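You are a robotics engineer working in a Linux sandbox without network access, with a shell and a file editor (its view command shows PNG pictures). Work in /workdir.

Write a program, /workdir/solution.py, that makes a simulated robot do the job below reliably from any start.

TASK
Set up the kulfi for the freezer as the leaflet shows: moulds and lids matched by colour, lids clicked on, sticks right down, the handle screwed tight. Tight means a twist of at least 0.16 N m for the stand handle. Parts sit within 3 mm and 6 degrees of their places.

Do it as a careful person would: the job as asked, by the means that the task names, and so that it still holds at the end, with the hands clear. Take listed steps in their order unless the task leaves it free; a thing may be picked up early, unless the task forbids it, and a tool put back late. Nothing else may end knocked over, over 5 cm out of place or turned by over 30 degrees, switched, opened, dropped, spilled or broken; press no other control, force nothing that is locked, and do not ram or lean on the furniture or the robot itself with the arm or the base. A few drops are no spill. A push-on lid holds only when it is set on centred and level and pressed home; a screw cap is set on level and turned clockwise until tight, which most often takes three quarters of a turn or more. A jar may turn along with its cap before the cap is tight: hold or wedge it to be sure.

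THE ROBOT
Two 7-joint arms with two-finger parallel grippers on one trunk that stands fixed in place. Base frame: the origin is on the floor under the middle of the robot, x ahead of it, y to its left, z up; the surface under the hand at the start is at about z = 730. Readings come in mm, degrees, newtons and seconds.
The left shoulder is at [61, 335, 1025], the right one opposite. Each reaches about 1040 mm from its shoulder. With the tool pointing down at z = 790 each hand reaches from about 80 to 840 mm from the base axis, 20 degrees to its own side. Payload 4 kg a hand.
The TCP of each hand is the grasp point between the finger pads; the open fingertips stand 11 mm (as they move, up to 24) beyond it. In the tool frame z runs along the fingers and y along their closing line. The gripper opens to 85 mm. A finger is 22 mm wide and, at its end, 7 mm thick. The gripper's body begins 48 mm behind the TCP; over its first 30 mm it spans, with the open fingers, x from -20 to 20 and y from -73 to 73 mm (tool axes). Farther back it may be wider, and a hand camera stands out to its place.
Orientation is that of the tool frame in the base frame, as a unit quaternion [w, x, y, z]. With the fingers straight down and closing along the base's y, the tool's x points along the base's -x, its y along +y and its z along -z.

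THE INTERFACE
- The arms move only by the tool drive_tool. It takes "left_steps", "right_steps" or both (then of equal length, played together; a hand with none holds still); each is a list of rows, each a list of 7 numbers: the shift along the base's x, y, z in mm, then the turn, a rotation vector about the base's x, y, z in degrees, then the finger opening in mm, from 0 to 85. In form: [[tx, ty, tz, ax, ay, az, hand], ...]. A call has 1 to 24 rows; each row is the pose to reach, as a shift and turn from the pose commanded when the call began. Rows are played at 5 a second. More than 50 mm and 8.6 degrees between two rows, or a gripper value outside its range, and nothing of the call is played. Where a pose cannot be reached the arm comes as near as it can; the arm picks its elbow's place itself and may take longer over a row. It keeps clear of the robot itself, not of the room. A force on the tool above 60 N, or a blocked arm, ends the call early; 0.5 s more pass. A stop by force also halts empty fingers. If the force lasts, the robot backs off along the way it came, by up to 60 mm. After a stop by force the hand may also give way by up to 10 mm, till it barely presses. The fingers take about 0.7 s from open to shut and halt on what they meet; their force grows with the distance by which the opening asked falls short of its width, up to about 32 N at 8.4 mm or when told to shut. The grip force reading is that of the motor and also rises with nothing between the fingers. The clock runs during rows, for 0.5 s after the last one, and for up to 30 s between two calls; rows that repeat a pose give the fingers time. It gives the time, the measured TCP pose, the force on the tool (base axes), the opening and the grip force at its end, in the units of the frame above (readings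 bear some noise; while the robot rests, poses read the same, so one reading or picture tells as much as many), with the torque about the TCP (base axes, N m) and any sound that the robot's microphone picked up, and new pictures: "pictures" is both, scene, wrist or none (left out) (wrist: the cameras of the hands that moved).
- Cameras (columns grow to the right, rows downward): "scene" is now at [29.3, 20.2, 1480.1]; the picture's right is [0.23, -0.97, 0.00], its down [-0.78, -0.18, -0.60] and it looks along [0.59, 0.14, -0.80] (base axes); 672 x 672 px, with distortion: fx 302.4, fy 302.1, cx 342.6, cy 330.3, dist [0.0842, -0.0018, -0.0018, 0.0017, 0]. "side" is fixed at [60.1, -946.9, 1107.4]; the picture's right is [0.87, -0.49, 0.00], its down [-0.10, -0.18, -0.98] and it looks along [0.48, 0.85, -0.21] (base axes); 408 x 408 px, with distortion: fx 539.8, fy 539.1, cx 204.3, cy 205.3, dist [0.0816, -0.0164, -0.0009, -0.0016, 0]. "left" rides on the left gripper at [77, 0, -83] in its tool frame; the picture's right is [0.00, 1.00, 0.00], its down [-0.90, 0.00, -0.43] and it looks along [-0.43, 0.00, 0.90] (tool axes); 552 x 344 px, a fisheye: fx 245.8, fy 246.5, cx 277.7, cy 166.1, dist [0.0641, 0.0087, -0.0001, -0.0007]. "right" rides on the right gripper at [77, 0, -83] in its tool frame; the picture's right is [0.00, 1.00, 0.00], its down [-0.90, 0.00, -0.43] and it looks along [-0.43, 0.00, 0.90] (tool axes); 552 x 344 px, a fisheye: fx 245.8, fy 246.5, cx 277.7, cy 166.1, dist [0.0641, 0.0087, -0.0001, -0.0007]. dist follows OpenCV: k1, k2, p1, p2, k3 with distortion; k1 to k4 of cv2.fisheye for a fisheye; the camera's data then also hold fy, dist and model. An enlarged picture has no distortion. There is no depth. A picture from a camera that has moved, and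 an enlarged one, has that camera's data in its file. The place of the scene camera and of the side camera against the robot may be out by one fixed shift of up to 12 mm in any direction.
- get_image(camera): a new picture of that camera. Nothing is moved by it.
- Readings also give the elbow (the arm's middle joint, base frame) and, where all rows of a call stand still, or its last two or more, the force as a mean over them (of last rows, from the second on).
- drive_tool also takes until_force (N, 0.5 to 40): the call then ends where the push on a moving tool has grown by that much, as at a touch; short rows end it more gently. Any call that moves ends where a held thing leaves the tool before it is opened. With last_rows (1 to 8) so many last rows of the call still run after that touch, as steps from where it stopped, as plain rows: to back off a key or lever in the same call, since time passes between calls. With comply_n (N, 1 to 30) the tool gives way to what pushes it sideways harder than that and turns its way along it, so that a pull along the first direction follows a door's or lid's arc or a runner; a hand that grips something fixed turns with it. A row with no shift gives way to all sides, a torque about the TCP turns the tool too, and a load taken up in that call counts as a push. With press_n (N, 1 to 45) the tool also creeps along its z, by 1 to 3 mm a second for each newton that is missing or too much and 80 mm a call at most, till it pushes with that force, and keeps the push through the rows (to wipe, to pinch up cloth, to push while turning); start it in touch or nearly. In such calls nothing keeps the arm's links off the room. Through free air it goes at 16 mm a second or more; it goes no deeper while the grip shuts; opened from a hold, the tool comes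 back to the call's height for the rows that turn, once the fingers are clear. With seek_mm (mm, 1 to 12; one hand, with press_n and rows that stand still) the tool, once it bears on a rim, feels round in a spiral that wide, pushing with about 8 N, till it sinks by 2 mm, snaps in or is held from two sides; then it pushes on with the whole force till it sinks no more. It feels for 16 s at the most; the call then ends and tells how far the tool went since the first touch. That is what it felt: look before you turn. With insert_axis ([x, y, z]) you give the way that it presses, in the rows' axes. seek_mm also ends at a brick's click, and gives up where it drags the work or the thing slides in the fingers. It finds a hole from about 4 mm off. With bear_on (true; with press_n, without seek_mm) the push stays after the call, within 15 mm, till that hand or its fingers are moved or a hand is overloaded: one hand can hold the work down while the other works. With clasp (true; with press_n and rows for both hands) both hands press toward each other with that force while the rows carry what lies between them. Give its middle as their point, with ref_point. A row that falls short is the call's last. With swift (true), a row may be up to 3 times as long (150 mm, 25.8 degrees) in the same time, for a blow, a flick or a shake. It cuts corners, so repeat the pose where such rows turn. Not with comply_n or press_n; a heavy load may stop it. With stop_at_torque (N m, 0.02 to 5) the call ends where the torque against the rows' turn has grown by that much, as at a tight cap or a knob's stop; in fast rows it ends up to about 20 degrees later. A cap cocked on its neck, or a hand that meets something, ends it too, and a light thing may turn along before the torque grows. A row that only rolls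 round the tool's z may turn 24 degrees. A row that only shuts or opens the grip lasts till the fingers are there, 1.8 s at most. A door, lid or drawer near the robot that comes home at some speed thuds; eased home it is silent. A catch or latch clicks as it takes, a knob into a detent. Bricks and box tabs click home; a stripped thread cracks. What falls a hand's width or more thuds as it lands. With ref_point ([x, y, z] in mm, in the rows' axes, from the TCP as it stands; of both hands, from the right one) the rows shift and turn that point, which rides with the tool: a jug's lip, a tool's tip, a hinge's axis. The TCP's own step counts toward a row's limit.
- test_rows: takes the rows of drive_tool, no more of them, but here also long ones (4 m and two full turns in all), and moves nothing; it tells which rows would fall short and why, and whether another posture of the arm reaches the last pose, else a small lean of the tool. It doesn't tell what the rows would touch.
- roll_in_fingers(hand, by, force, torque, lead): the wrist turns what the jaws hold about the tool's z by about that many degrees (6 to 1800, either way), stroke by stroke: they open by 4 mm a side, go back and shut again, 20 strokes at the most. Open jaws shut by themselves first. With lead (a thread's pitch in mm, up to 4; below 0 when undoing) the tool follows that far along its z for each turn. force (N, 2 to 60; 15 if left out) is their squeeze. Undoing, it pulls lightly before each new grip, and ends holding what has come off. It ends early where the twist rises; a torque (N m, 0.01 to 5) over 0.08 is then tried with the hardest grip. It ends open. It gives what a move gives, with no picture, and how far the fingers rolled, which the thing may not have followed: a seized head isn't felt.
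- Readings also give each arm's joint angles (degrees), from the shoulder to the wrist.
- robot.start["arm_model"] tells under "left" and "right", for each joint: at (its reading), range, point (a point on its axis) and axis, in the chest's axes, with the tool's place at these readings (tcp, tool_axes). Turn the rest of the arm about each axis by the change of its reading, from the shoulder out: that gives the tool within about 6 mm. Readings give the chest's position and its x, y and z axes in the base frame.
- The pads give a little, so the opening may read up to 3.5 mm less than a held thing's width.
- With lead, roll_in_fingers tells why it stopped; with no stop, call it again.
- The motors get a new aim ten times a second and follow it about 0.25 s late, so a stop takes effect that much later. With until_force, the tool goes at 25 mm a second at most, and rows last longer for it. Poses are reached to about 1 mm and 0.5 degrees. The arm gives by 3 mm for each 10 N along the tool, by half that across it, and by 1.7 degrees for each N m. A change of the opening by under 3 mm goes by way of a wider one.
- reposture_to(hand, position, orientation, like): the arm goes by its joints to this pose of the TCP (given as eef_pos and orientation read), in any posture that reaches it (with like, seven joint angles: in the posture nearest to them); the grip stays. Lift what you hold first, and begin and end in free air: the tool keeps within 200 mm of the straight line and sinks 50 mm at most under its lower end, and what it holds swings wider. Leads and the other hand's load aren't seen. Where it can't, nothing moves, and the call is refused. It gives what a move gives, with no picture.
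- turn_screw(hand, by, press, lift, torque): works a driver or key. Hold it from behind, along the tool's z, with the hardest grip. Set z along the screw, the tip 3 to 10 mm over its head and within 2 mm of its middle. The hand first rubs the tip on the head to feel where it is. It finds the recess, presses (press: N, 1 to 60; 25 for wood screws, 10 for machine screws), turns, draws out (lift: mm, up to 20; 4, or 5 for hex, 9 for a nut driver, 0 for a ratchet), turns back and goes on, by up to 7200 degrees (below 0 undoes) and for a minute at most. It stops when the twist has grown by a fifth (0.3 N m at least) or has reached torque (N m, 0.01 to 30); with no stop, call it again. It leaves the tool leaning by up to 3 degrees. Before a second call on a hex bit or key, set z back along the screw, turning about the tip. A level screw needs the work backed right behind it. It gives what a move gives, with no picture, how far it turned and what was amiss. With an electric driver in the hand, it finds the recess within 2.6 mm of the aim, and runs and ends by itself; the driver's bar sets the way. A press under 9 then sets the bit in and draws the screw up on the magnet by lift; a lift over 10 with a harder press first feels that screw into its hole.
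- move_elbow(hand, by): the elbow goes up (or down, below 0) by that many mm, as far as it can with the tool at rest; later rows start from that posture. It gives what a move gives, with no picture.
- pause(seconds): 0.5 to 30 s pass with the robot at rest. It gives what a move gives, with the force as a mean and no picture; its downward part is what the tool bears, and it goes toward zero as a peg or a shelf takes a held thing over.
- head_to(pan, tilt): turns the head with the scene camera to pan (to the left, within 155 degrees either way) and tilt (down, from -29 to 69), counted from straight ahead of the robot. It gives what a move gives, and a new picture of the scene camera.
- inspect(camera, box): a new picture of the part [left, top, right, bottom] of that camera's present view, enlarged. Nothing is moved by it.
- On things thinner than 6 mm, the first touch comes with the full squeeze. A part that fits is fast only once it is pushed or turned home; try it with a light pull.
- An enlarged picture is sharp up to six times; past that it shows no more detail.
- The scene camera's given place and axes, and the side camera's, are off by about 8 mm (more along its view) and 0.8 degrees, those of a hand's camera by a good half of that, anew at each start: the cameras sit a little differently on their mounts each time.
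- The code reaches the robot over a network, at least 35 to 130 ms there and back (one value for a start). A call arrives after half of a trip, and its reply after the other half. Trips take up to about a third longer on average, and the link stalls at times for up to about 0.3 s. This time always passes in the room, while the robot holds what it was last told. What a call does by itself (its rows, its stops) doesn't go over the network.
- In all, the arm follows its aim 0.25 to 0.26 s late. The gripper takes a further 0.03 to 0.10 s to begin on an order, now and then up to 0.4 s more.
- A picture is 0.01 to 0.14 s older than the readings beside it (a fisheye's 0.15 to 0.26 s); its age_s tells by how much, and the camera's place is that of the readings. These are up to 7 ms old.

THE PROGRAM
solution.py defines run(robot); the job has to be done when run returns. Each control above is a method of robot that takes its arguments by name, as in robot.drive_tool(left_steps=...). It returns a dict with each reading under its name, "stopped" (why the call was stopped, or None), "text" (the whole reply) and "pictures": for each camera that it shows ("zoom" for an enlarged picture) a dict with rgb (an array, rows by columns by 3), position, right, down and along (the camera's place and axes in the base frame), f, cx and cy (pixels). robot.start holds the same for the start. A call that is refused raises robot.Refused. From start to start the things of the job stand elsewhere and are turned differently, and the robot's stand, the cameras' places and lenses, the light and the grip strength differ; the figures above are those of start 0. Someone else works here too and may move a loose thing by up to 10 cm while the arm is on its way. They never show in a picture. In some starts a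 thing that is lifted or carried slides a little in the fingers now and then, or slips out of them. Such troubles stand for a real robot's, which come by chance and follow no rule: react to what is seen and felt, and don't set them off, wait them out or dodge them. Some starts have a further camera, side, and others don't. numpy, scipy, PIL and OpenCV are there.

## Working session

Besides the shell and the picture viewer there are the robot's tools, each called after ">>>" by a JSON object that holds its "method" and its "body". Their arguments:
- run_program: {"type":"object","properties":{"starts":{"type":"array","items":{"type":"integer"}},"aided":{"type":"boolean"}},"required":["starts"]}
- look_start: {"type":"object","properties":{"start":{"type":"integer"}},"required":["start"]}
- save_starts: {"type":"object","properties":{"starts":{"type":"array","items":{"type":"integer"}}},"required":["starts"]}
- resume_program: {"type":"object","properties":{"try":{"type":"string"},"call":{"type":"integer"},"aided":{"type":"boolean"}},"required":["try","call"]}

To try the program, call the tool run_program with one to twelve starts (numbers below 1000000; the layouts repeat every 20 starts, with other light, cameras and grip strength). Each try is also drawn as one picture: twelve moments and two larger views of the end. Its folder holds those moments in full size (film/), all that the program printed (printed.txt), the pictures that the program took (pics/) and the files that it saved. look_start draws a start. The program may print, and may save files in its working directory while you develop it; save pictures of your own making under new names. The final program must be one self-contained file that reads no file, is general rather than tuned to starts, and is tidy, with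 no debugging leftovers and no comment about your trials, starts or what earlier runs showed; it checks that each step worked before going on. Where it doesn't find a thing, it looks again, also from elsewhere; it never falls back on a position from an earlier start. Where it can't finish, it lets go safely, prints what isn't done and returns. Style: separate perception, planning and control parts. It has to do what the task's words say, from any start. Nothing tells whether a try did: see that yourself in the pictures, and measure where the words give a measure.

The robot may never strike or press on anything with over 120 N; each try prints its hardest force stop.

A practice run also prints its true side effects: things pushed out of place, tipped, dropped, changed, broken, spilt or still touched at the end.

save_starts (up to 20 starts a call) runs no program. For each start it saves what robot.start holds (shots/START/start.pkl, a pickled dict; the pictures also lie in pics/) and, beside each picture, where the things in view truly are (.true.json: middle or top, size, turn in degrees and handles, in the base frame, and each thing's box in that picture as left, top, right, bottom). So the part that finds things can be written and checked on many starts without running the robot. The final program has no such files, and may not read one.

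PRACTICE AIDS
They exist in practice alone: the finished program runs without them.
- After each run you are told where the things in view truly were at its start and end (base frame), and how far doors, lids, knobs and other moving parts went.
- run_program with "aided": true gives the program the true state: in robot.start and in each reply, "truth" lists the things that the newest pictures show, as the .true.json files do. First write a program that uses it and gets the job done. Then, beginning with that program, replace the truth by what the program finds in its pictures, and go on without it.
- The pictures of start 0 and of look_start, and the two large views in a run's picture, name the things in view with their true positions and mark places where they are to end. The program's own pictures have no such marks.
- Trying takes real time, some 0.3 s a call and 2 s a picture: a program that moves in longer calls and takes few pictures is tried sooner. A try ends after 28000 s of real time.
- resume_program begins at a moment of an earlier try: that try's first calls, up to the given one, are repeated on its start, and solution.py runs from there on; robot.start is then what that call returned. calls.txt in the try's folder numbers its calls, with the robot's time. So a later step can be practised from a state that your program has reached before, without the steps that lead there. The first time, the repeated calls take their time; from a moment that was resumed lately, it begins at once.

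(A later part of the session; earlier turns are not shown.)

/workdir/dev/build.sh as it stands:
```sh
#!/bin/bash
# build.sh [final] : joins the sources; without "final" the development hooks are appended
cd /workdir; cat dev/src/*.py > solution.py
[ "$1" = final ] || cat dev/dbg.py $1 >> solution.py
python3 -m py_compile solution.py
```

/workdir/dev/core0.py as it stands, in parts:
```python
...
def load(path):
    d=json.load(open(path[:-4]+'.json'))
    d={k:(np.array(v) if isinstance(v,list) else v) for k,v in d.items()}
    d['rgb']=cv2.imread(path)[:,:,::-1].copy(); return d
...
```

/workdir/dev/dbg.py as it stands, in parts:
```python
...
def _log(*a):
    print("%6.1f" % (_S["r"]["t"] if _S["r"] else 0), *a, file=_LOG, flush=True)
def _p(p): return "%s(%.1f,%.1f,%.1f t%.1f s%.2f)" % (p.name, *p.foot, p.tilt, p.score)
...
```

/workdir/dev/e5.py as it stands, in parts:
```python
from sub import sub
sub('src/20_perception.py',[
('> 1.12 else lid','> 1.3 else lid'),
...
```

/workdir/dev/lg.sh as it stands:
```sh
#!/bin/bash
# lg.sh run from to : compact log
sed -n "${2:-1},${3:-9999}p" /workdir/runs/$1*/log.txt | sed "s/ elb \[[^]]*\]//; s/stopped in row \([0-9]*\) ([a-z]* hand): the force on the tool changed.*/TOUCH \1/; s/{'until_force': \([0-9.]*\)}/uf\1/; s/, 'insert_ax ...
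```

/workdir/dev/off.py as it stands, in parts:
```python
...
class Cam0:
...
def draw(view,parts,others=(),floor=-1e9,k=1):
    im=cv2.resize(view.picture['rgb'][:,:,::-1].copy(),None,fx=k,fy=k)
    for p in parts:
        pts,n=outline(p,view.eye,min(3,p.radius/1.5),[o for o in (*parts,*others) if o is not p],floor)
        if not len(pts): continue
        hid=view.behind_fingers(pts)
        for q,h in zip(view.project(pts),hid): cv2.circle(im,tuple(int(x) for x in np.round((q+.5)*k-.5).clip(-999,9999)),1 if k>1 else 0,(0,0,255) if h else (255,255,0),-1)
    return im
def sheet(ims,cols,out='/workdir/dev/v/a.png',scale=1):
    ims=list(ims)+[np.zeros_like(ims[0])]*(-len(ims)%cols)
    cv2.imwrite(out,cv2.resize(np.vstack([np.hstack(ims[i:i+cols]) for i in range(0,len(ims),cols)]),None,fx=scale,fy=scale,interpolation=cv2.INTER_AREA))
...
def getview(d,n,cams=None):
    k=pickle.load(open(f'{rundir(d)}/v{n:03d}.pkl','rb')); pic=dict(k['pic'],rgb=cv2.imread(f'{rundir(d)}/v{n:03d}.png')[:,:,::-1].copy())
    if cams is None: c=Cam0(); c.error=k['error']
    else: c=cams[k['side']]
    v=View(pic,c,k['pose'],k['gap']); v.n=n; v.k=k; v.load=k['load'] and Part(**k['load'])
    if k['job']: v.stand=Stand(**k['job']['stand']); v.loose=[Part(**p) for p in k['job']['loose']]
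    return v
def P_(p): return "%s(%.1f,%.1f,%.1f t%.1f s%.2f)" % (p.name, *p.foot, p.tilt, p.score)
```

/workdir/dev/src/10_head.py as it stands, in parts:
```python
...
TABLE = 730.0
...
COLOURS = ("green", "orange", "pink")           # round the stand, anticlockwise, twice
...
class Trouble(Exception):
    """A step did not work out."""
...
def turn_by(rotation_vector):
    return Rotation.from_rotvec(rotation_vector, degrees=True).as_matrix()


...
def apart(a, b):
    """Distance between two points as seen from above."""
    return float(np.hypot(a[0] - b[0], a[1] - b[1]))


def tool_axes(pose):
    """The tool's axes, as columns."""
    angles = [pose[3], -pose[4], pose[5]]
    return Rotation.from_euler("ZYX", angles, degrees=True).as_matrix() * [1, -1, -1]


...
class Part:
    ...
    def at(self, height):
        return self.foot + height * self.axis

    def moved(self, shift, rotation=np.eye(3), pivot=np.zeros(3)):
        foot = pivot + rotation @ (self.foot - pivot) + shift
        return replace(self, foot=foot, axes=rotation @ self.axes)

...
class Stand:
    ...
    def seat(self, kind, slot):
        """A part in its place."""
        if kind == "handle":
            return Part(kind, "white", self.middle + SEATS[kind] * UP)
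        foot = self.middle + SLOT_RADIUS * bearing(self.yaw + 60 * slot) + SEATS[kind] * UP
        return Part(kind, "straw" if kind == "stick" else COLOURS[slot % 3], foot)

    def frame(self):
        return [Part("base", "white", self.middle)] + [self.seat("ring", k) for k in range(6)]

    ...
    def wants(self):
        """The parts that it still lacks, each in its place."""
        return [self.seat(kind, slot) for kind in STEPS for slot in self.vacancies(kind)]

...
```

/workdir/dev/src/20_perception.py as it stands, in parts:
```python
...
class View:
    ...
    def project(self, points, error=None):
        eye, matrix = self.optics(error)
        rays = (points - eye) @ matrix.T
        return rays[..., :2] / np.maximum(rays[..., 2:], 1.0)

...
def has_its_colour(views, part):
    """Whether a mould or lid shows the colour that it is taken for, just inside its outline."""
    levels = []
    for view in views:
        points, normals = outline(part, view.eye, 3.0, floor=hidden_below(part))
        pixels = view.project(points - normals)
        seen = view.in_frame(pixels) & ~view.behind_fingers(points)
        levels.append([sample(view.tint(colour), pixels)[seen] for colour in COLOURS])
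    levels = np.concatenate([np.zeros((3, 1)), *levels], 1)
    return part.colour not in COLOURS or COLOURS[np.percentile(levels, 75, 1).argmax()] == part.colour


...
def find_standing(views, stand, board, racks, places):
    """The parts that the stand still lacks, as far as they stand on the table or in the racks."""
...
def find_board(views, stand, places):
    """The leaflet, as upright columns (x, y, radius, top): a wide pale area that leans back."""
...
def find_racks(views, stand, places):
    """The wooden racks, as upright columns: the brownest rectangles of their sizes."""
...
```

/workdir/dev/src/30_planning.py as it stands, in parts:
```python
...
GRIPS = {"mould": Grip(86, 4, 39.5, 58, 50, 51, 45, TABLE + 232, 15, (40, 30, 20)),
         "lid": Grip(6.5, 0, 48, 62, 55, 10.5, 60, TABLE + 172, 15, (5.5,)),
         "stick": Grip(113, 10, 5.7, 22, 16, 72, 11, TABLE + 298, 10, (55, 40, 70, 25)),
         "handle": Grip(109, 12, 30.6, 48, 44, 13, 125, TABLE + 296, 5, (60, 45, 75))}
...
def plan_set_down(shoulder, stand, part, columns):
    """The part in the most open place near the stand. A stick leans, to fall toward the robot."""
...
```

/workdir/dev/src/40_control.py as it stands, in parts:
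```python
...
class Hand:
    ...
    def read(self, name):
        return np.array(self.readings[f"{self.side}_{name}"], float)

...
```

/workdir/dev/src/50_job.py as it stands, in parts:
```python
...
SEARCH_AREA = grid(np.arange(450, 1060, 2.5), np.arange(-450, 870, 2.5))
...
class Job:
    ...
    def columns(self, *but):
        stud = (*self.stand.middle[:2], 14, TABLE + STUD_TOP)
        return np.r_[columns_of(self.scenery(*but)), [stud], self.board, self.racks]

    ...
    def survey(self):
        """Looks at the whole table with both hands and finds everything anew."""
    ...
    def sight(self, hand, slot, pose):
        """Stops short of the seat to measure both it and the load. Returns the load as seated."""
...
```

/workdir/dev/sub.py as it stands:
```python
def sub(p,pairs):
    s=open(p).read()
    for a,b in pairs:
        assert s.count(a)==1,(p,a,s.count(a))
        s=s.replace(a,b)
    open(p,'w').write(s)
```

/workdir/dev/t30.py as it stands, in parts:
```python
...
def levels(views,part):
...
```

```bash
cd /workdir/dev; cat > /tmp/p.py <<'E'
from sub import sub
sub('src/20_perception.py',[
('''        pixels = view.project(points - normals)
''','''        pixels = view.project(points - 1.2 * normals)
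'''),
('''    levels = np.concatenate([np.zeros((3, 1)), *levels], 1)
    return part.colour not in COLOURS or COLOURS[np.percentile(levels, 75, 1).argmax()] == part.colour
''','''    levels = np.percentile(np.concatenate([np.zeros((3, 1)), *levels], 1), 90, 1)
    levels[COLOURS.index("orange")] -= 0.8      # every filling is yellowish
    return part.colour not in COLOURS or COLOURS[levels.argmax()] == part.colour
'''),
])
E
./py /tmp/p.py; cat > t31.py <<'E'
# every survey: what find_standing gives now, against the log
from off import *
import re,os
from multiprocessing import Pool
def one(a):
    run,ns,line=a
    try: j=getview(run,ns[-1]+1).k['job']
    except Exception: return
    cams={}
    for k in j['errors']: cams[k]=Cam0(); cams[k].error=j['errors'][k]
    vs=[getview(run,n,cams) for n in (ns if len(ns)==6 else [ns[i] for i in (0,1,2,6,7,8)])]
    st=Stand(**j['stand']); places=SEARCH_AREA[:,SEARCH_AREA[0,:,1]<j.get('wall',900)]
    t=time.time(); P=find_standing(vs,st,find_board(vs,st,places),find_racks(vs,st,places),places)
    miss=Counter(p.name for p in st.wants())-Counter(p.name for p in P)
    old=[Part(**p) for p in j['loose']]
    new=[P_(p) for p in P if not any(o.name==p.name and apart(o.foot,p.foot)<8 for o in old)]
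    gone=[P_(p) for p in old if p.tilt<10 and not any(o.name==p.name and apart(o.foot,p.foot)<8 for o in P)]
    return '%s %d %.0fs missing %s new %s gone %s'%(run,ns[0],time.time()-t,dict(miss),new,gone) if miss or new or gone else None
jobs=[]
for pat in sys.argv[1:]:
  for d in sorted(glob.glob('/workdir/runs/'+pat)):
    if not os.path.exists(d+'/log.txt'): continue
    for m in re.finditer(r'>> survey(.*?)(<< survey|!! survey)',open(d+'/log.txt').read(),re.S):
        ns=[int(x) for x in re.findall(r'LOOK (\d+)',m.group(1))]
        if len(ns) in (6,12): jobs.append((os.path.basename(d),ns,''))
print(len(jobs),flush=True)
cv2.setNumThreads(1)
with Pool(2) as p:
    for x in p.imap(one,jobs):
        if x: print(x,flush=True)
E
time OMP_NUM_THREADS=1 ./py t31.py '035*' '030*' '033*'
```

```text
49
035_start41 14 22s missing {} new ['orange mould(650.7,390.0,735.3 t0.0 s0.82)'] gone []
035_start41 29 17s missing {} new ['orange mould(650.7,390.0,735.1 t0.0 s0.82)'] gone []
035_start41 53 15s missing {'pink mould': 1} new [] gone []
035_start45 57 4s missing {'stick': 1} new [] gone []
030_start33 50 8s missing {} new ['stick(550.9,-200.8,735.5 t3.2 s0.77)'] gone ['stick(843.7,-252.7,735.2 t2.3 s0.79)']
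030_start39 24 19s missing {'pink mould': 1} new [] gone []
030_start39 30 16s missing {'pink mould': 1} new [] gone []
033_start13 14 16s missing {'green mould': 1} new [] gone []
033_start13 23 20s missing {'green mould': 1} new [] gone []
033_start13 32 15s missing {'green mould': 1} new [] gone []
033_start13 44 18s missing {'orange mould': 1} new [] gone []
033_start13 56 17s missing {'pink mould': 1} new [] gone []
033_start18 13 18s missing {'green mould': 1} new [] gone []
033_start18 25 19s missing {'orange mould': 1} new [] gone []
033_start18 37 19s missing {'pink mould': 1} new [] gone []
033_start18 49 17s missing {'green mould': 1} new [] gone []
033_start6 14 21s missing {'green mould': 1, 'orange mould': 1} new [] gone []
033_start6 31 20s missing {'green mould': 1} new [] gone []
033_start6 41 16s missing {'green mould': 1} new [] gone []
033_start6 51 17s missing {'green mould': 1} new [] gone []
033_start6 60 20s missing {'green mould': 1, 'pink mould': 1} new [] gone []
033_start6 72 16s missing {'green mould': 1} new [] gone []
033_start6 84 16s missing {'green mould': 1} new [] gone []
033_start7 14 17s missing {'green mould': 1} new [] gone []
033_start7 26 17s missing {'orange mould': 1} new [] gone []
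033_start7 35 15s missing {'orange mould': 1} new [] gone []
033_start7 47 18s missing {'pink mould': 1} new [] gone []
real	6m59.557s
user	13m38.462s
sys	0m2.845s
```

```bash
cd /workdir/dev; cat > hook_fault.py <<'E'

# scripted faults: n-th put_in of a kind
_FAULTS = {("mould", 1): "swing+", ("mould", 4): "swing-", ("mould", 6): "open", ("lid", 2): "open", ("stick", 1): "home", ("stick", 4): "wrong", ("handle", 1): "open"}
_cnt = Counter(); _F = {"now": None}
_put_in0, _ml0, _pb0 = Job.put_in, Job.measure_load, Job.put_back
def _swing(hand, deg):
    h = hand.held; hand.held = h.moved(0, turn_by(deg * tool_axes(hand.pose)[:, 1]), h.at(GRIPS[h.kind].height))
def _put_in1(self, hand, slot, pose):
    _cnt[hand.load.kind] += 1; f = _F["now"] = _FAULTS.get((hand.load.kind, _cnt[hand.load.kind])); _log("FAULT", f)
    if f in ("swing+", "swing-"): _swing(hand, 5 if f == "swing+" else -5)
    elif f:
        self.sight(hand, slot, pose)
        if f == "wrong": _swing(hand, 11)
        raise Trouble("scripted " + f)
    _put_in0(self, hand, slot, pose)
def _ml1(self, hand, view): return 0.0 if _F["now"] in ("swing+", "swing-") else _ml0(self, hand, view)
def _pb1(self, hand):
    if _F["now"] == "open":
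        _F["now"] = None; hand.source = (plan_set_down(hand.shoulder, self.stand, hand.source[0], self.columns()), hand.source[1])
    _log("PUT BACK to", _p(hand.source[0])); _pb0(self, hand)
Job.put_in, Job.measure_load, Job.put_back = _put_in1, _ml1, _pb1
E
cat >> dbg.py <<'E'
_fs = find_seated
def find_seated(view, stand, kind, slot, others):
    r = _fs(view, stand, kind, slot, others); _log("   SEATED", view.n, kind, slot, np.round((r.foot - stand.seat(kind, slot).foot), 1), "s%.2f" % r.score); return r
E
cat sim1.py | head -40; ./build.sh && ./py sim1.py | tail -3; ./build.sh dev/hook_fault.py
```

```text
# dry run with a fake robot that obeys rows; perception is bypassed
exec(open('/workdir/dev/off.py').read())
v=getview('025_start30',13); S,L,B=v.stand,v.loose,v.k['job']['board']; S.slots=[[] for _ in range(6)]
print(len(L)); L+=[v.load.moved(np.array([560,500,TABLE])-v.load.foot)] if v.load else []
start=pickle.load(open('/workdir/shots/9/start.pkl','rb'))
class Fake:
    class Refused(Exception): pass
    def __init__(s): s.start=start; s.r=dict(start); s.n=0; s.rows=0; s.width=0
    def drive_tool(s,left_steps=None,right_steps=None,**k):
        side='left' if left_steps else 'right'; rows=np.array(left_steps or right_steps); s.n+=1; s.rows+=len(rows)
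        assert len(rows)<=24
        prev=np.zeros(6); m=3 if k.get('swift') else 1
        for r in rows:
            assert np.linalg.norm(r[:3]-prev[:3])<=50*m and (Rotation.from_rotvec(r[3:6],True)*Rotation.from_rotvec(prev[3:],True).inv()).magnitude()<=np.radians(8.6*m),(r,prev); prev=r[:6]
        r=rows[-1]; s.r[side+'_eef_pos']=list(np.array(s.r[side+'_eef_pos'])+r[:3])
        s.r[side+'_orientation']=list(np.roll((Rotation.from_rotvec(r[3:6],True)*Rotation.from_quat(np.roll(s.r[side+'_orientation'],-1))).as_quat(),1))
        if r[6]>0: s.r[side+'_finger_gap']=r[6]
        elif job.hands[side].load is None: s.r[side+'_finger_gap']=s.width
        s.r['stopped']=None; s.r['heard']='snap'; s.r[side+'_wrist_torque']=[0,0,.5]
        if 'stop_at_torque' in k: s.r['stopped']='torque'
        return dict(s.r)
    def reposture_to(s,**k): return {}
    def inspect(s,camera,box): return {'pictures':{'zoom':v.picture}}
rb=Fake(); job=Job(rb); job.stand,job.loose,job.board=S,L,B
_co=Hand.close_on
def co(h,p,a,w): rb.width=w; _co(h,p,a,w)
Hand.close_on=co
def low(h,height): h.go(shifted(h.aim,(height-h.held.foot[2])*UP)); return True
Hand.lower=low
find_near=lambda v,p,*a,**k:p
fit=lambda v,ps,*a,**k:[replace(p,score=1) for p in ps]
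find_held=find_tip=lambda v,p,*a:replace(p,score=1)
find_slide=lambda *a:0.
find_fallen=lambda v,l,*a:l[0]
Hand.wound_up=False
Job.survey=lambda s:None
rng=np.random.default_rng(2)
for kind in STEPS:
    p=[p for p in L if p.kind==kind][0]; L.remove(p)
    tilt={'mould':84.8,'lid':178,'stick':90,'handle':87.5}[kind]
Mishap: the orange mould is no longer where it was seen
Not done: 2 x orange mould, 2 x pink mould, 2 x green lid, 2 x orange lid, 2 x pink lid, 6 x stick, 1 x handle
58 475
```

```bash
cd /workdir/dev; sed -i 's/^find_slide=lambda \*a:0\./find_slide=lambda *a:0.\nhas_its_colour=lambda *a:True/' sim1.py; ./py sim1.py | tail -3; ./build.sh dev/hook_fault.py
```

```text
   [ 610.  130. 1030.    0.   10.    0.] [-28.21  -0.   117.29] [ 0.26  0.   -0.97]
Done. The handle is tightened to 0.50 N m.
258 1947
```

>>> {"method": "run_program", "body": {"starts": [45,41], "aided": true}}

```text
start 45: the program ran to its end; ended at 876 s after 291 calls; force stops 0; side effects: kulfi mould1 on the floor; picture: runs/036_start45/film.png
truly, at the start (base frame, mm): kulfi stand middle [697.0, 81.0, 764.0], turned -94.0 degrees; green kulfi mould middle [739.0, 378.0, 774.0], turned -12.0 degrees; kulfi stick middle [543.0, -39.0, 798.0], turned -89.0 degrees; orange kulfi mould middle [555.0, 220.0, 779.0], turned -85.0 degrees; kulfi stick middle [544.0, -75.0, 798.0], turned -89.0 degrees; pink kulfi mould middle [600.0, 461.0, 774.0], turned 126.0 degrees; kulfi stick middle [544.0, -111.0, 798.0], turned -89.0 degrees; green kulfi mould middle [549.0, 298.0, 779.0], turned -85.0 degrees; kulfi stick middle [545.0, -147.0, 798.0], turned -89.0 degrees; orange kulfi mould middle [645.0, 227.0, 779.0], turned -85.0 degrees; kulfi stick middle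 [545.0, -183.0, 798.0], turned -89.0 degrees; pink kulfi mould middle [737.0, 498.0, 774.0], turned 51.0 degrees; kulfi stick middle [546.0, -219.0, 798.0], turned -89.0 degrees; green mould lid middle [668.0, -226.0, 739.0], turned -59.0 degrees; orange mould lid middle [650.0, -142.0, 739.0], turned -173.0 degrees; pink mould lid middle [763.0, -65.0, 739.0], turned 175.0 degrees
truly, at the end (base frame, mm): kulfi stand middle [692.0, 65.0, 764.0], turned -94.0 degrees; green kulfi mould middle [696.0, 130.0, 779.0], turned -33.0 degrees; kulfi stick middle [543.0, -39.0, 798.0], turned -89.0 degrees; orange kulfi mould middle [612.0, -163.0, 17.0], turned -78.0 degrees; kulfi stick middle [544.0, -75.0, 798.0], turned -89.0 degrees; pink kulfi mould middle [748.0, 93.0, 779.0], turned 160.0 degrees; kulfi stick middle [544.0, -111.0, 798.0], turned -89.0 degrees; green kulfi mould middle [686.0, 2.0, 779.0], turned -107.0 degrees; kulfi stick middle [545.0, -147.0, 798.0], turned -89.0 degrees; orange kulfi mould middle [639.0, 100.0, 779.0], turned -27.0 degrees; kulfi stick middle [545.0, -183.0, 798.0], turned -89.0 degrees; pink kulfi mould middle [634.0, 37.0, 779.0], turned 17.0 degrees; kulfi stick middle [546.0, -219.0, 798.0], turned -89.0 degrees; green mould lid middle [668.0, -226.0, 739.0], turned -59.0 degrees; orange mould lid middle [650.0, -142.0, 739.0], turned -173.0 degrees; pink mould lid middle [763.0, -65.0, 739.0], turned 175.0 degrees
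Mishap: the orange mould slipped out of the right hand
Mishap: the pink mould stands askew
Mishap: scripted open
Mishap: no mould is in sight
Mishap: no mould is in sight
Mishap: no mould is in sight
Mishap: no mould is in sight
Mishap: no mould is in sight
Mishap: no mould is in sight
Mishap: no mould is in sight
Not done: 1 x orange mould, 2 x green lid, 2 x orange lid, 2 x pink lid, 6 x stick, 1 x handle

start 41: the program ran to its end; ended at 769 s after 256 calls; force stops 0; side effects: kulfi mould1 is still touched; picture: runs/036_start41/film.png
truly, at the start (base frame, mm): kulfi stand middle [690.0, 253.0, 764.0], turned -87.0 degrees; green kulfi mould middle [753.0, 452.0, 774.0], turned -180.0 degrees; kulfi stick middle [552.0, 100.0, 798.0], turned -90.0 degrees; orange kulfi mould middle [517.0, 408.0, 774.0], turned -79.0 degrees; kulfi stick middle [552.0, 65.0, 798.0], turned -90.0 degrees; pink kulfi mould middle [521.0, 568.0, 774.0], turned 178.0 degrees; kulfi stick middle [552.0, 28.0, 798.0], turned -90.0 degrees; green kulfi mould middle [560.0, 468.0, 779.0], turned -90.0 degrees; kulfi stick middle [551.0, -8.0, 798.0], turned -90.0 degrees; orange kulfi mould middle [650.0, 390.0, 779.0], turned -90.0 degrees; kulfi stick middle [551.0, -44.0, 798.0], turned -90.0 degrees; pink kulfi mould middle [724.0, 577.0, 774.0], turned 75.0 degrees; kulfi stick middle [551.0, -80.0, 798.0], turned -90.0 degrees; green mould lid middle [706.0, -91.0, 739.0], turned 165.0 degrees; orange mould lid middle [672.0, 17.0, 739.0], turned 147.0 degrees; pink mould lid middle [741.0, 101.0, 739.0], turned 163.0 degrees
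truly, at the end (base frame, mm): kulfi stand middle [686.0, 259.0, 764.0], turned -90.0 degrees; green kulfi mould middle [688.0, 322.0, 779.0], turned -166.0 degrees; kulfi stick middle [552.0, 100.0, 798.0], turned -90.0 degrees; orange kulfi mould middle [663.0, 423.0, 796.0], turned -80.0 degrees; kulfi stick middle [552.0, 65.0, 798.0], turned -90.0 degrees; pink kulfi mould middle [521.0, 568.0, 774.0], turned 178.0 degrees; kulfi stick middle [552.0, 28.0, 798.0], turned -90.0 degrees; green kulfi mould middle [686.0, 197.0, 779.0], turned -117.0 degrees; kulfi stick middle [551.0, -8.0, 798.0], turned -90.0 degrees; orange kulfi mould middle [649.0, 388.0, 780.0], turned -90.0 degrees; kulfi stick middle [551.0, -44.0, 798.0], turned -90.0 degrees; pink kulfi mould middle [724.0, 577.0, 774.0], turned 75.0 degrees; kulfi stick middle [551.0, -80.0, 798.0], turned -90.0 degrees; green mould lid middle [706.0, -91.0, 739.0], turned 165.0 degrees; orange mould lid middle [672.0, 17.0, 739.0], turned 147.0 degrees; pink mould lid middle [741.0, 101.0, 739.0], turned 163.0 degrees
Mishap: the green mould stands askew
Mishap: the orange mould does not go into its place
Mishap: the orange mould stands askew
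Mishap: the orange mould slipped out of the left hand
Mishap: scripted open
Mishap: the orange mould does not go back
Mishap: the orange mould does not go back
Mishap: the orange mould does not go back
Mishap: the orange mould does not go back
Mishap: the orange mould does not go back
Mishap: the orange mould does not go back
Not done: 2 x orange mould, 2 x pink mould, 2 x green lid, 2 x orange lid, 2 x pink lid, 6 x stick, 1 x handle
```

```bash
cd /workdir/dev; grep -n "FAULT\|SEATED\|!!\|PUT BACK\|FALLEN\|examine\|RESCUE\|>> pick\|>> put_in" ../runs/036_start45/log.txt | cut -c1-200 | head -50
```

```text
35:  64.4 >> pick right orange mould(554.5,220.5,734.1 t0.0 s0.91) 48.11307237689492 20
46: 105.0 FAULT swing+
47: 105.0 >> put_in right 1 [643.4 116.  824.8  37.5  20.    0. ]
51: 107.3 !! sight Trouble the orange mould slipped out of the right hand
52: 107.3 !! put_in Trouble the orange mould slipped out of the right hand
76: 134.2    FALLEN [16, 19, 18, 15, 17, 14] None 116 s
79: 167.6 >> pick left green mould(738.6,378.4,727.7 t0.0 s0.93) 3.631067608644887 15
90: 177.4 FAULT None
91: 177.4 >> put_in left 0 [700.2 144.7 824.9 -16.6  15.    0. ]
111: 191.1    SEATED 22 mould 0 [-0.2  0.   0.4] s0.94
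113: 191.1 >> pick left green mould(548.2,298.5,733.4 t0.0 s0.84) -4.329326596566039 15
124: 203.9 FAULT None
125: 203.9 >> put_in left 3 [690.9  19.7 824.9 -26.6  15.    0. ]
147: 219.0    SEATED 25 mould 3 [-0.7 -0.5  0.5] s0.67
149: 219.0 >> pick left pink mould(736.0,497.8,730.5 t0.0 s0.91) 13.531399161574837 15
160: 232.1 FAULT swing-
161: 232.1 >> put_in left 2 [638.8  55.  824.9 -25.9  15.    0. ]
208: 286.1    SEATED 30 mould 2 [-4.2 -7.9  0. ] s0.23
209: 286.1 !! put_in Trouble the pink mould stands askew
229: 311.6    FALLEN [36, 33, 35, 32, 34, 31] None 89 s
230: 311.6    FALLEN [36, 33, 35, 32, 34, 31] ('pink mould(633.8,41.6,734.4 t1.2 s0.62)', array([634.7,  41.8, 778.3]), array([0.02, 0.  , 1.  ])) 79 s
232: 311.6 >> examine pink mould(633.8,41.6,734.4 t1.2 s0.62)
240: 357.4    FALLEN [37, 38, 39] ('pink mould(634.2,42.7,734.4 t0.6 s0.83)', array([634.6,  42.5, 778.4]), array([ 0.01, -0.  ,  1.  ])) 2 s
241: 357.4 << examine pink mould(634.2,42.7,734.4 t0.6 s0.83) mid [634.65  42.54 778.44] axis [ 0.01 -0.    1.  ]
242: 357.4 >> pick left pink mould(634.2,42.7,734.4 t0.6 s0.83) -27.041220416905464 15
253: 371.0 FAULT None
254: 371.0 >> put_in left 2 [634.1  43.1 824.9 -27.   15.    0. ]
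273: 383.9    SEATED 42 mould 2 [-1.  -0.3  0.5] s0.91
275: 383.9 >> pick left pink mould(598.8,460.8,729.6 t0.0 s0.88) 13.12897151721623 15
286: 397.1 FAULT open
295: 401.5 PUT BACK to pink mould(690.0,170.9,730.1 t0.2 s0.73)
325: 445.9    FALLEN [50, 47, 49, 46, 48, 45] None 68 s
327: 445.9 >> examine pink mould(689.1,180.6,729.0 t0.0 s0.86)
335: 491.3 << examine pink mould(688.8,180.9,728.8 t0.0 s0.81) mid [688.84 180.95 772.84] axis [0. 0. 1.]
336: 491.3 >> pick left pink mould(688.8,180.9,728.8 t0.0 s0.81) -53.81739355435314 15
347: 502.5 FAULT None
348: 502.5 >> put_in left 5 [747.2  93.3 824.9 -19.4  15.    0. ]
368: 515.3    SEATED 56 mould 5 [-0.6  0.2  0.4] s0.96
370: 515.3 >> pick left orange mould(644.3,227.5,734.6 t0.0 s0.86) -10.47534239898288 15
381: 525.8 FAULT None
382: 525.8 >> put_in left 1 [638.2  99.7 824.9  47.9  15.    0. ]
402: 540.0    SEATED 59 mould 1 [-0.4 -0.4  0.6] s0.87
423: 565.5    FALLEN [65, 62, 64, 61, 63, 60] None 65 s
444: 620.8    FALLEN [71, 70, 68, 69, 67, 66] None 71 s
465: 675.7    FALLEN [74, 77, 73, 76, 72, 75] None 69 s
486: 730.4    FALLEN [83, 80, 82, 79, 81, 78] None 60 s
507: 786.1    FALLEN [89, 86, 88, 85, 87, 84] None 68 s
528: 841.3    FALLEN [95, 92, 94, 91, 93, 90] None 84 s
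```

```bash
cd /workdir/dev; grep -n "FAULT\|SEATED\|!!\|PUT BACK\|FALLEN\|examine\|RESCUE\|>> pick\|>> put_in" ../runs/036_start41/log.txt | cut -c1-200 | head -70
```

```text
37: 102.5 >> pick left green mould(754.2,452.8,726.7 t0.0 s0.89) 9.656740106789131 15
48: 112.6 FAULT swing+
49: 112.6 >> put_in left 0 [692.7 190.6 824.9 -12.7  15.   -0. ]
111: 182.3    SEATED 18 mould 0 [-7.6  7.5 -0.2] s0.85
112: 182.3 !! put_in Trouble the green mould stands askew
132: 207.9    FALLEN [20, 21, 19, 24, 23, 22] ('green mould(683.4,198.2,732.6 t1.4 s0.62)', array([684.1, 197.3, 776.6]), array([ 0.02, -0.02,  1.  ])) 91 s
134: 207.9 >> examine green mould(683.4,198.2,732.6 t1.4 s0.62)
142: 253.2    FALLEN [25, 26, 27] ('green mould(686.1,198.2,733.1 t0.7 s0.88)', array([685.9, 197.8, 777.1]), array([-0.  , -0.01,  1.  ])) 2 s
143: 253.2 << examine green mould(686.1,198.2,733.1 t0.7 s0.88) mid [685.87 197.76 777.08] axis [-0.   -0.01  1.  ]
144: 253.2 >> pick left green mould(686.1,198.2,733.1 t0.7 s0.88) -42.1881952521808 15
155: 267.3 FAULT None
156: 267.3 >> put_in left 3 [686.4 322.7 824.9  -1.   15.    0. ]
176: 281.0    SEATED 30 mould 3 [0.7 0.1 0.1] s0.89
178: 281.0 >> pick left green mould(560.8,468.1,732.1 t0.0 s0.86) 14.879884245542465 15
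189: 294.4 FAULT None
190: 294.4 >> put_in left 0 [685.6 196.7 824.9 -12.3  15.    0. ]
209: 308.4    SEATED 33 mould 0 [0.1 0.7 0.2] s0.83
211: 308.4 >> pick left orange mould(518.2,408.3,730.0 t0.0 s0.88) 9.119210855611998 15
222: 320.2 FAULT swing-
223: 320.2 >> put_in left 1 [740.6 228.2 824.9  -8.8  15.    0. ]
269: 353.3 !! put_in Trouble the orange mould does not go into its place
271: 353.3 PUT BACK to orange mould(518.5,408.2,729.1 t0.2 s0.68)
299: 384.9 >> examine orange mould(522.9,409.7,729.7 t0.0 s0.91)
307: 429.6 << examine orange mould(522.6,409.9,728.5 t0.0 s0.80) mid [522.59 409.88 772.53] axis [0. 0. 1.]
308: 429.6 >> pick left orange mould(522.6,409.9,728.5 t0.0 s0.80) 9.23026753205782 15
319: 441.7 FAULT None
320: 441.7 >> put_in left 4 [631.7 291.7 824.9  -4.2  15.    0. ]
340: 455.1    SEATED 50 mould 4 [ 1.3 -0.3  0. ] s0.31
341: 455.1 !! put_in Trouble the orange mould stands askew
361: 479.7    FALLEN [53, 52, 56, 51, 55, 54] ('orange mould(629.2,290.6,734.2 t1.8 s0.72)', array([630.4, 291.2, 778.2]), array([0.03, 0.01, 1.  ])) 22 s
363: 479.7 >> examine orange mould(629.2,290.6,734.2 t1.8 s0.72)
371: 525.8    FALLEN [57, 58, 59] ('orange mould(631.7,292.8,733.5 t0.4 s0.83)', array([631.7, 292.5, 777.5]), array([ 0.  , -0.01,  1.  ])) 2 s
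372: 525.8 << examine orange mould(631.7,292.8,733.5 t0.4 s0.83) mid [631.68 292.5  777.53] axis [ 0.   -0.01  1.  ]
373: 525.8 >> pick left orange mould(631.7,292.8,733.5 t0.4 s0.83) 25.88163370378077 15
383: 541.2 !! pick Trouble the orange mould slipped out of the left hand
404: 566.7    FALLEN [62, 61, 63, 66, 65, 64] ('orange mould(634.7,295.8,734.8 t4.1 s0.86)', array([633.6, 292.9, 778.7]), array([-0.03, -0.07,  1.  ])) 12 s
405: 566.7    FALLEN [62, 61, 63, 66, 65, 64] None 63 s
406: 566.7    FALLEN [62, 61, 63, 66, 65, 64] None 54 s
407: 566.7    FALLEN [62, 61, 63, 66, 65, 64] None 53 s
409: 566.7 >> examine orange mould(634.7,295.8,734.8 t4.1 s0.86)
417: 614.1    FALLEN [67, 68, 69] ('orange mould(632.3,289.2,734.2 t0.9 s0.77)', array([632.4, 289.9, 778.2]), array([0.  , 0.01, 1.  ])) 3 s
418: 614.1 << examine orange mould(632.3,289.2,734.2 t0.9 s0.77) mid [632.43 289.87 778.23] axis [0.   0.01 1.  ]
419: 614.1 >> pick left orange mould(632.3,289.2,734.2 t0.9 s0.77) 25.534423821745435 15
430: 629.8 FAULT open
439: 632.9 PUT BACK to orange mould(670.0,419.8,730.2 t0.8 s0.67)
448: 656.3 !! put_back Trouble the orange mould does not go back
449: 656.3 !! clear_hands Trouble the orange mould does not go back
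451: 656.3 PUT BACK to orange mould(670.0,419.8,730.2 t0.8 s0.67)
460: 678.7 !! put_back Trouble the orange mould does not go back
461: 678.7 !! clear_hands Trouble the orange mould does not go back
463: 678.7 PUT BACK to orange mould(670.0,419.8,730.2 t0.8 s0.67)
469: 701.2 !! put_back Trouble the orange mould does not go back
470: 701.2 !! clear_hands Trouble the orange mould does not go back
472: 701.2 PUT BACK to orange mould(670.0,419.8,730.2 t0.8 s0.67)
480: 723.8 !! put_back Trouble the orange mould does not go back
481: 723.8 !! clear_hands Trouble the orange mould does not go back
483: 723.8 PUT BACK to orange mould(670.0,419.8,730.2 t0.8 s0.67)
490: 746.2 !! put_back Trouble the orange mould does not go back
491: 746.2 !! clear_hands Trouble the orange mould does not go back
493: 746.2 PUT BACK to orange mould(670.0,419.8,730.2 t0.8 s0.67)
499: 768.7 !! put_back Trouble the orange mould does not go back
500: 768.7 !! clear_hands Trouble the orange mould does not go back
```

```bash
cd /workdir/dev; W=200 ./lg.sh 036_start45 44 62; W=900 ./lg.sh 036_start41 384 408 | grep -v "drive\|LOOK"; cat > /tmp/a.py <<'E'
from off import *
r='036_start41'
vs=[getview(r,n) for n in range(61,67)]
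j=getview(r,67)
ims=[]
for v in vs:
    im=draw(v,j.loose+j.stand.frame())
    for cols,c in ((j.k['job']['board'],(255,0,0)),(j.k['job']['racks'],(0,255,0))):
        for q in v.project(np.c_[cols[:,:2],np.full(len(cols),TABLE)]): cv2.circle(im,tuple(int(x) for x in q.clip(-999,9999)),1,c,-1)
    ims.append(im)
sheet(ims,3,scale=.9)
E
./py /tmp/a.py
```

```text
 105.0 drive r 6 -> [552.2 218.8 861.8 48.4 20. -0. ] miss [ 2. 0.6 -1.4] gap 39.5 F [ 0.9 0.2 -2.2] Tz 0.0
 105.0 << pick 
 105.0 FAULT swing+
 105.0 >> put_in right 1 [643.4 116. 824.8 37.5 20. 0. ]
 105.0 >> sight right 1 [643.4 116. 824.8 37.5 20. 0. ]
 105.0 TRUTH call 34 orange mould(816,-66,18 y105 t85)
 107.3 drive r 13 -> [593.1 122.5 962.1 40.3 17. -0.4] miss [ 14.1 -34.3 -14.7] gap 0.2 F [ 1.9 -1.9 1.6] Tz 0.1 heard: thud, thud, thud stopped in row 9 (right hand): the held thing left the tool
 107.3 !! sight Trouble the orange mould slipped out of the right hand
 107.3 !! put_in Trouble the orange mould slipped out of the right hand
 107.3 >> clear_hands
 107.3 TRUTH call 35 orange mould(612,-317,18 y157 t83)
 108.3 drive r 1 -> [590.2 127.5 960.9 40.6 16.9 -0.1] miss [ 2.9 -5. 1.2] gap 12.3 F [-0.6 0.2 0.3] Tz -0.03
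 108.3 TRUTH call 36 orange mould(630,-222,17 y92 t85)
 109.3 drive r 2 -> [578.2 126.4 999.6 41.1 16.8 -0.1] miss [ 3.1 -6.4 -0.4] gap 12.3 F [ 0. 0. -1.4] Tz 0.0
 109.3 TRUTH call 37 orange mould(612,-163,17 y-78 t85)
 113.4 drive r 17 -> [ 477.2 -426. 1059.9 0.6 0.1 0.5] miss [ 2.8 -4. 0.1] gap 12.3 F [0.2 0. 0.1] Tz -0.01
 113.4 << clear_hands 
 113.4 >> survey
 116.2 drive l 11 -> [ 597.7 479.6 1106.3 0.2 28.2 -0.2] miss [2.3 0.4 3.7] gap 85.1 F [-0.1 -0.7 -0.4] Tz 0.02
 541.2 >> clear_hands
 545.9 << clear_hands 
 545.9 >> survey
 566.7 fit [61, 62, 63, 64, 65, 66] base(687.2,259.5,730.0 t0.0 s0.90) moved [-0.3 -0.5 0. ] [0.9 0.99 1. 0.99 0.96 0.67 0.98] 
 566.7 FALLEN [62, 61, 63, 66, 65, 64] ('orange mould(634.7,295.8,734.8 t4.1 s0.86)', array([633.6, 292.9, 778.7]), array([-0.03, -0.07, 1. ])) 12 s
 566.7 FALLEN [62, 61, 63, 66, 65, 64] None 63 s
 566.7 FALLEN [62, 61, 63, 66, 65, 64] None 54 s
 566.7 FALLEN [62, 61, 63, 66, 65, 64] None 53 s
 566.7 << survey stand [687.24 259.53 730. ] -90.3 board 181 wall 376 green lid(706.8,-90.3,730.8 t0.0 s0.96) green lid(951.1,-61.1,731.2 t0.0 s0.94) orange lid(765.7,13.7,731.9 t0.0 s0.94) orange lid(672.4,17.1,731.8 t0.0 s0.93) pink lid(640.2,109.0,731.2 t0.0 s0.91) pink lid(741.9,101.9,731.3 t0.0 s0.91) handle(549.4,143.3,735.7 t0.6 s0.87) stick(549.0,-77.4,735.5 t2.5 s0.84) stick(548.5,64.0,735.8 t2.6 s0.80) stick(549.5,102.3,735.5 t2.5 s0.80) stick(548.5,26.4,736.1 t2.7 s0.80) stick(550.0,-42.5,735.4 t1.8 s0.75) stick(550.1,-6.7,735.2 t1.7 s0.72) orange mould(634.7,295.8,734.8 t4.1 s0.86)
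```

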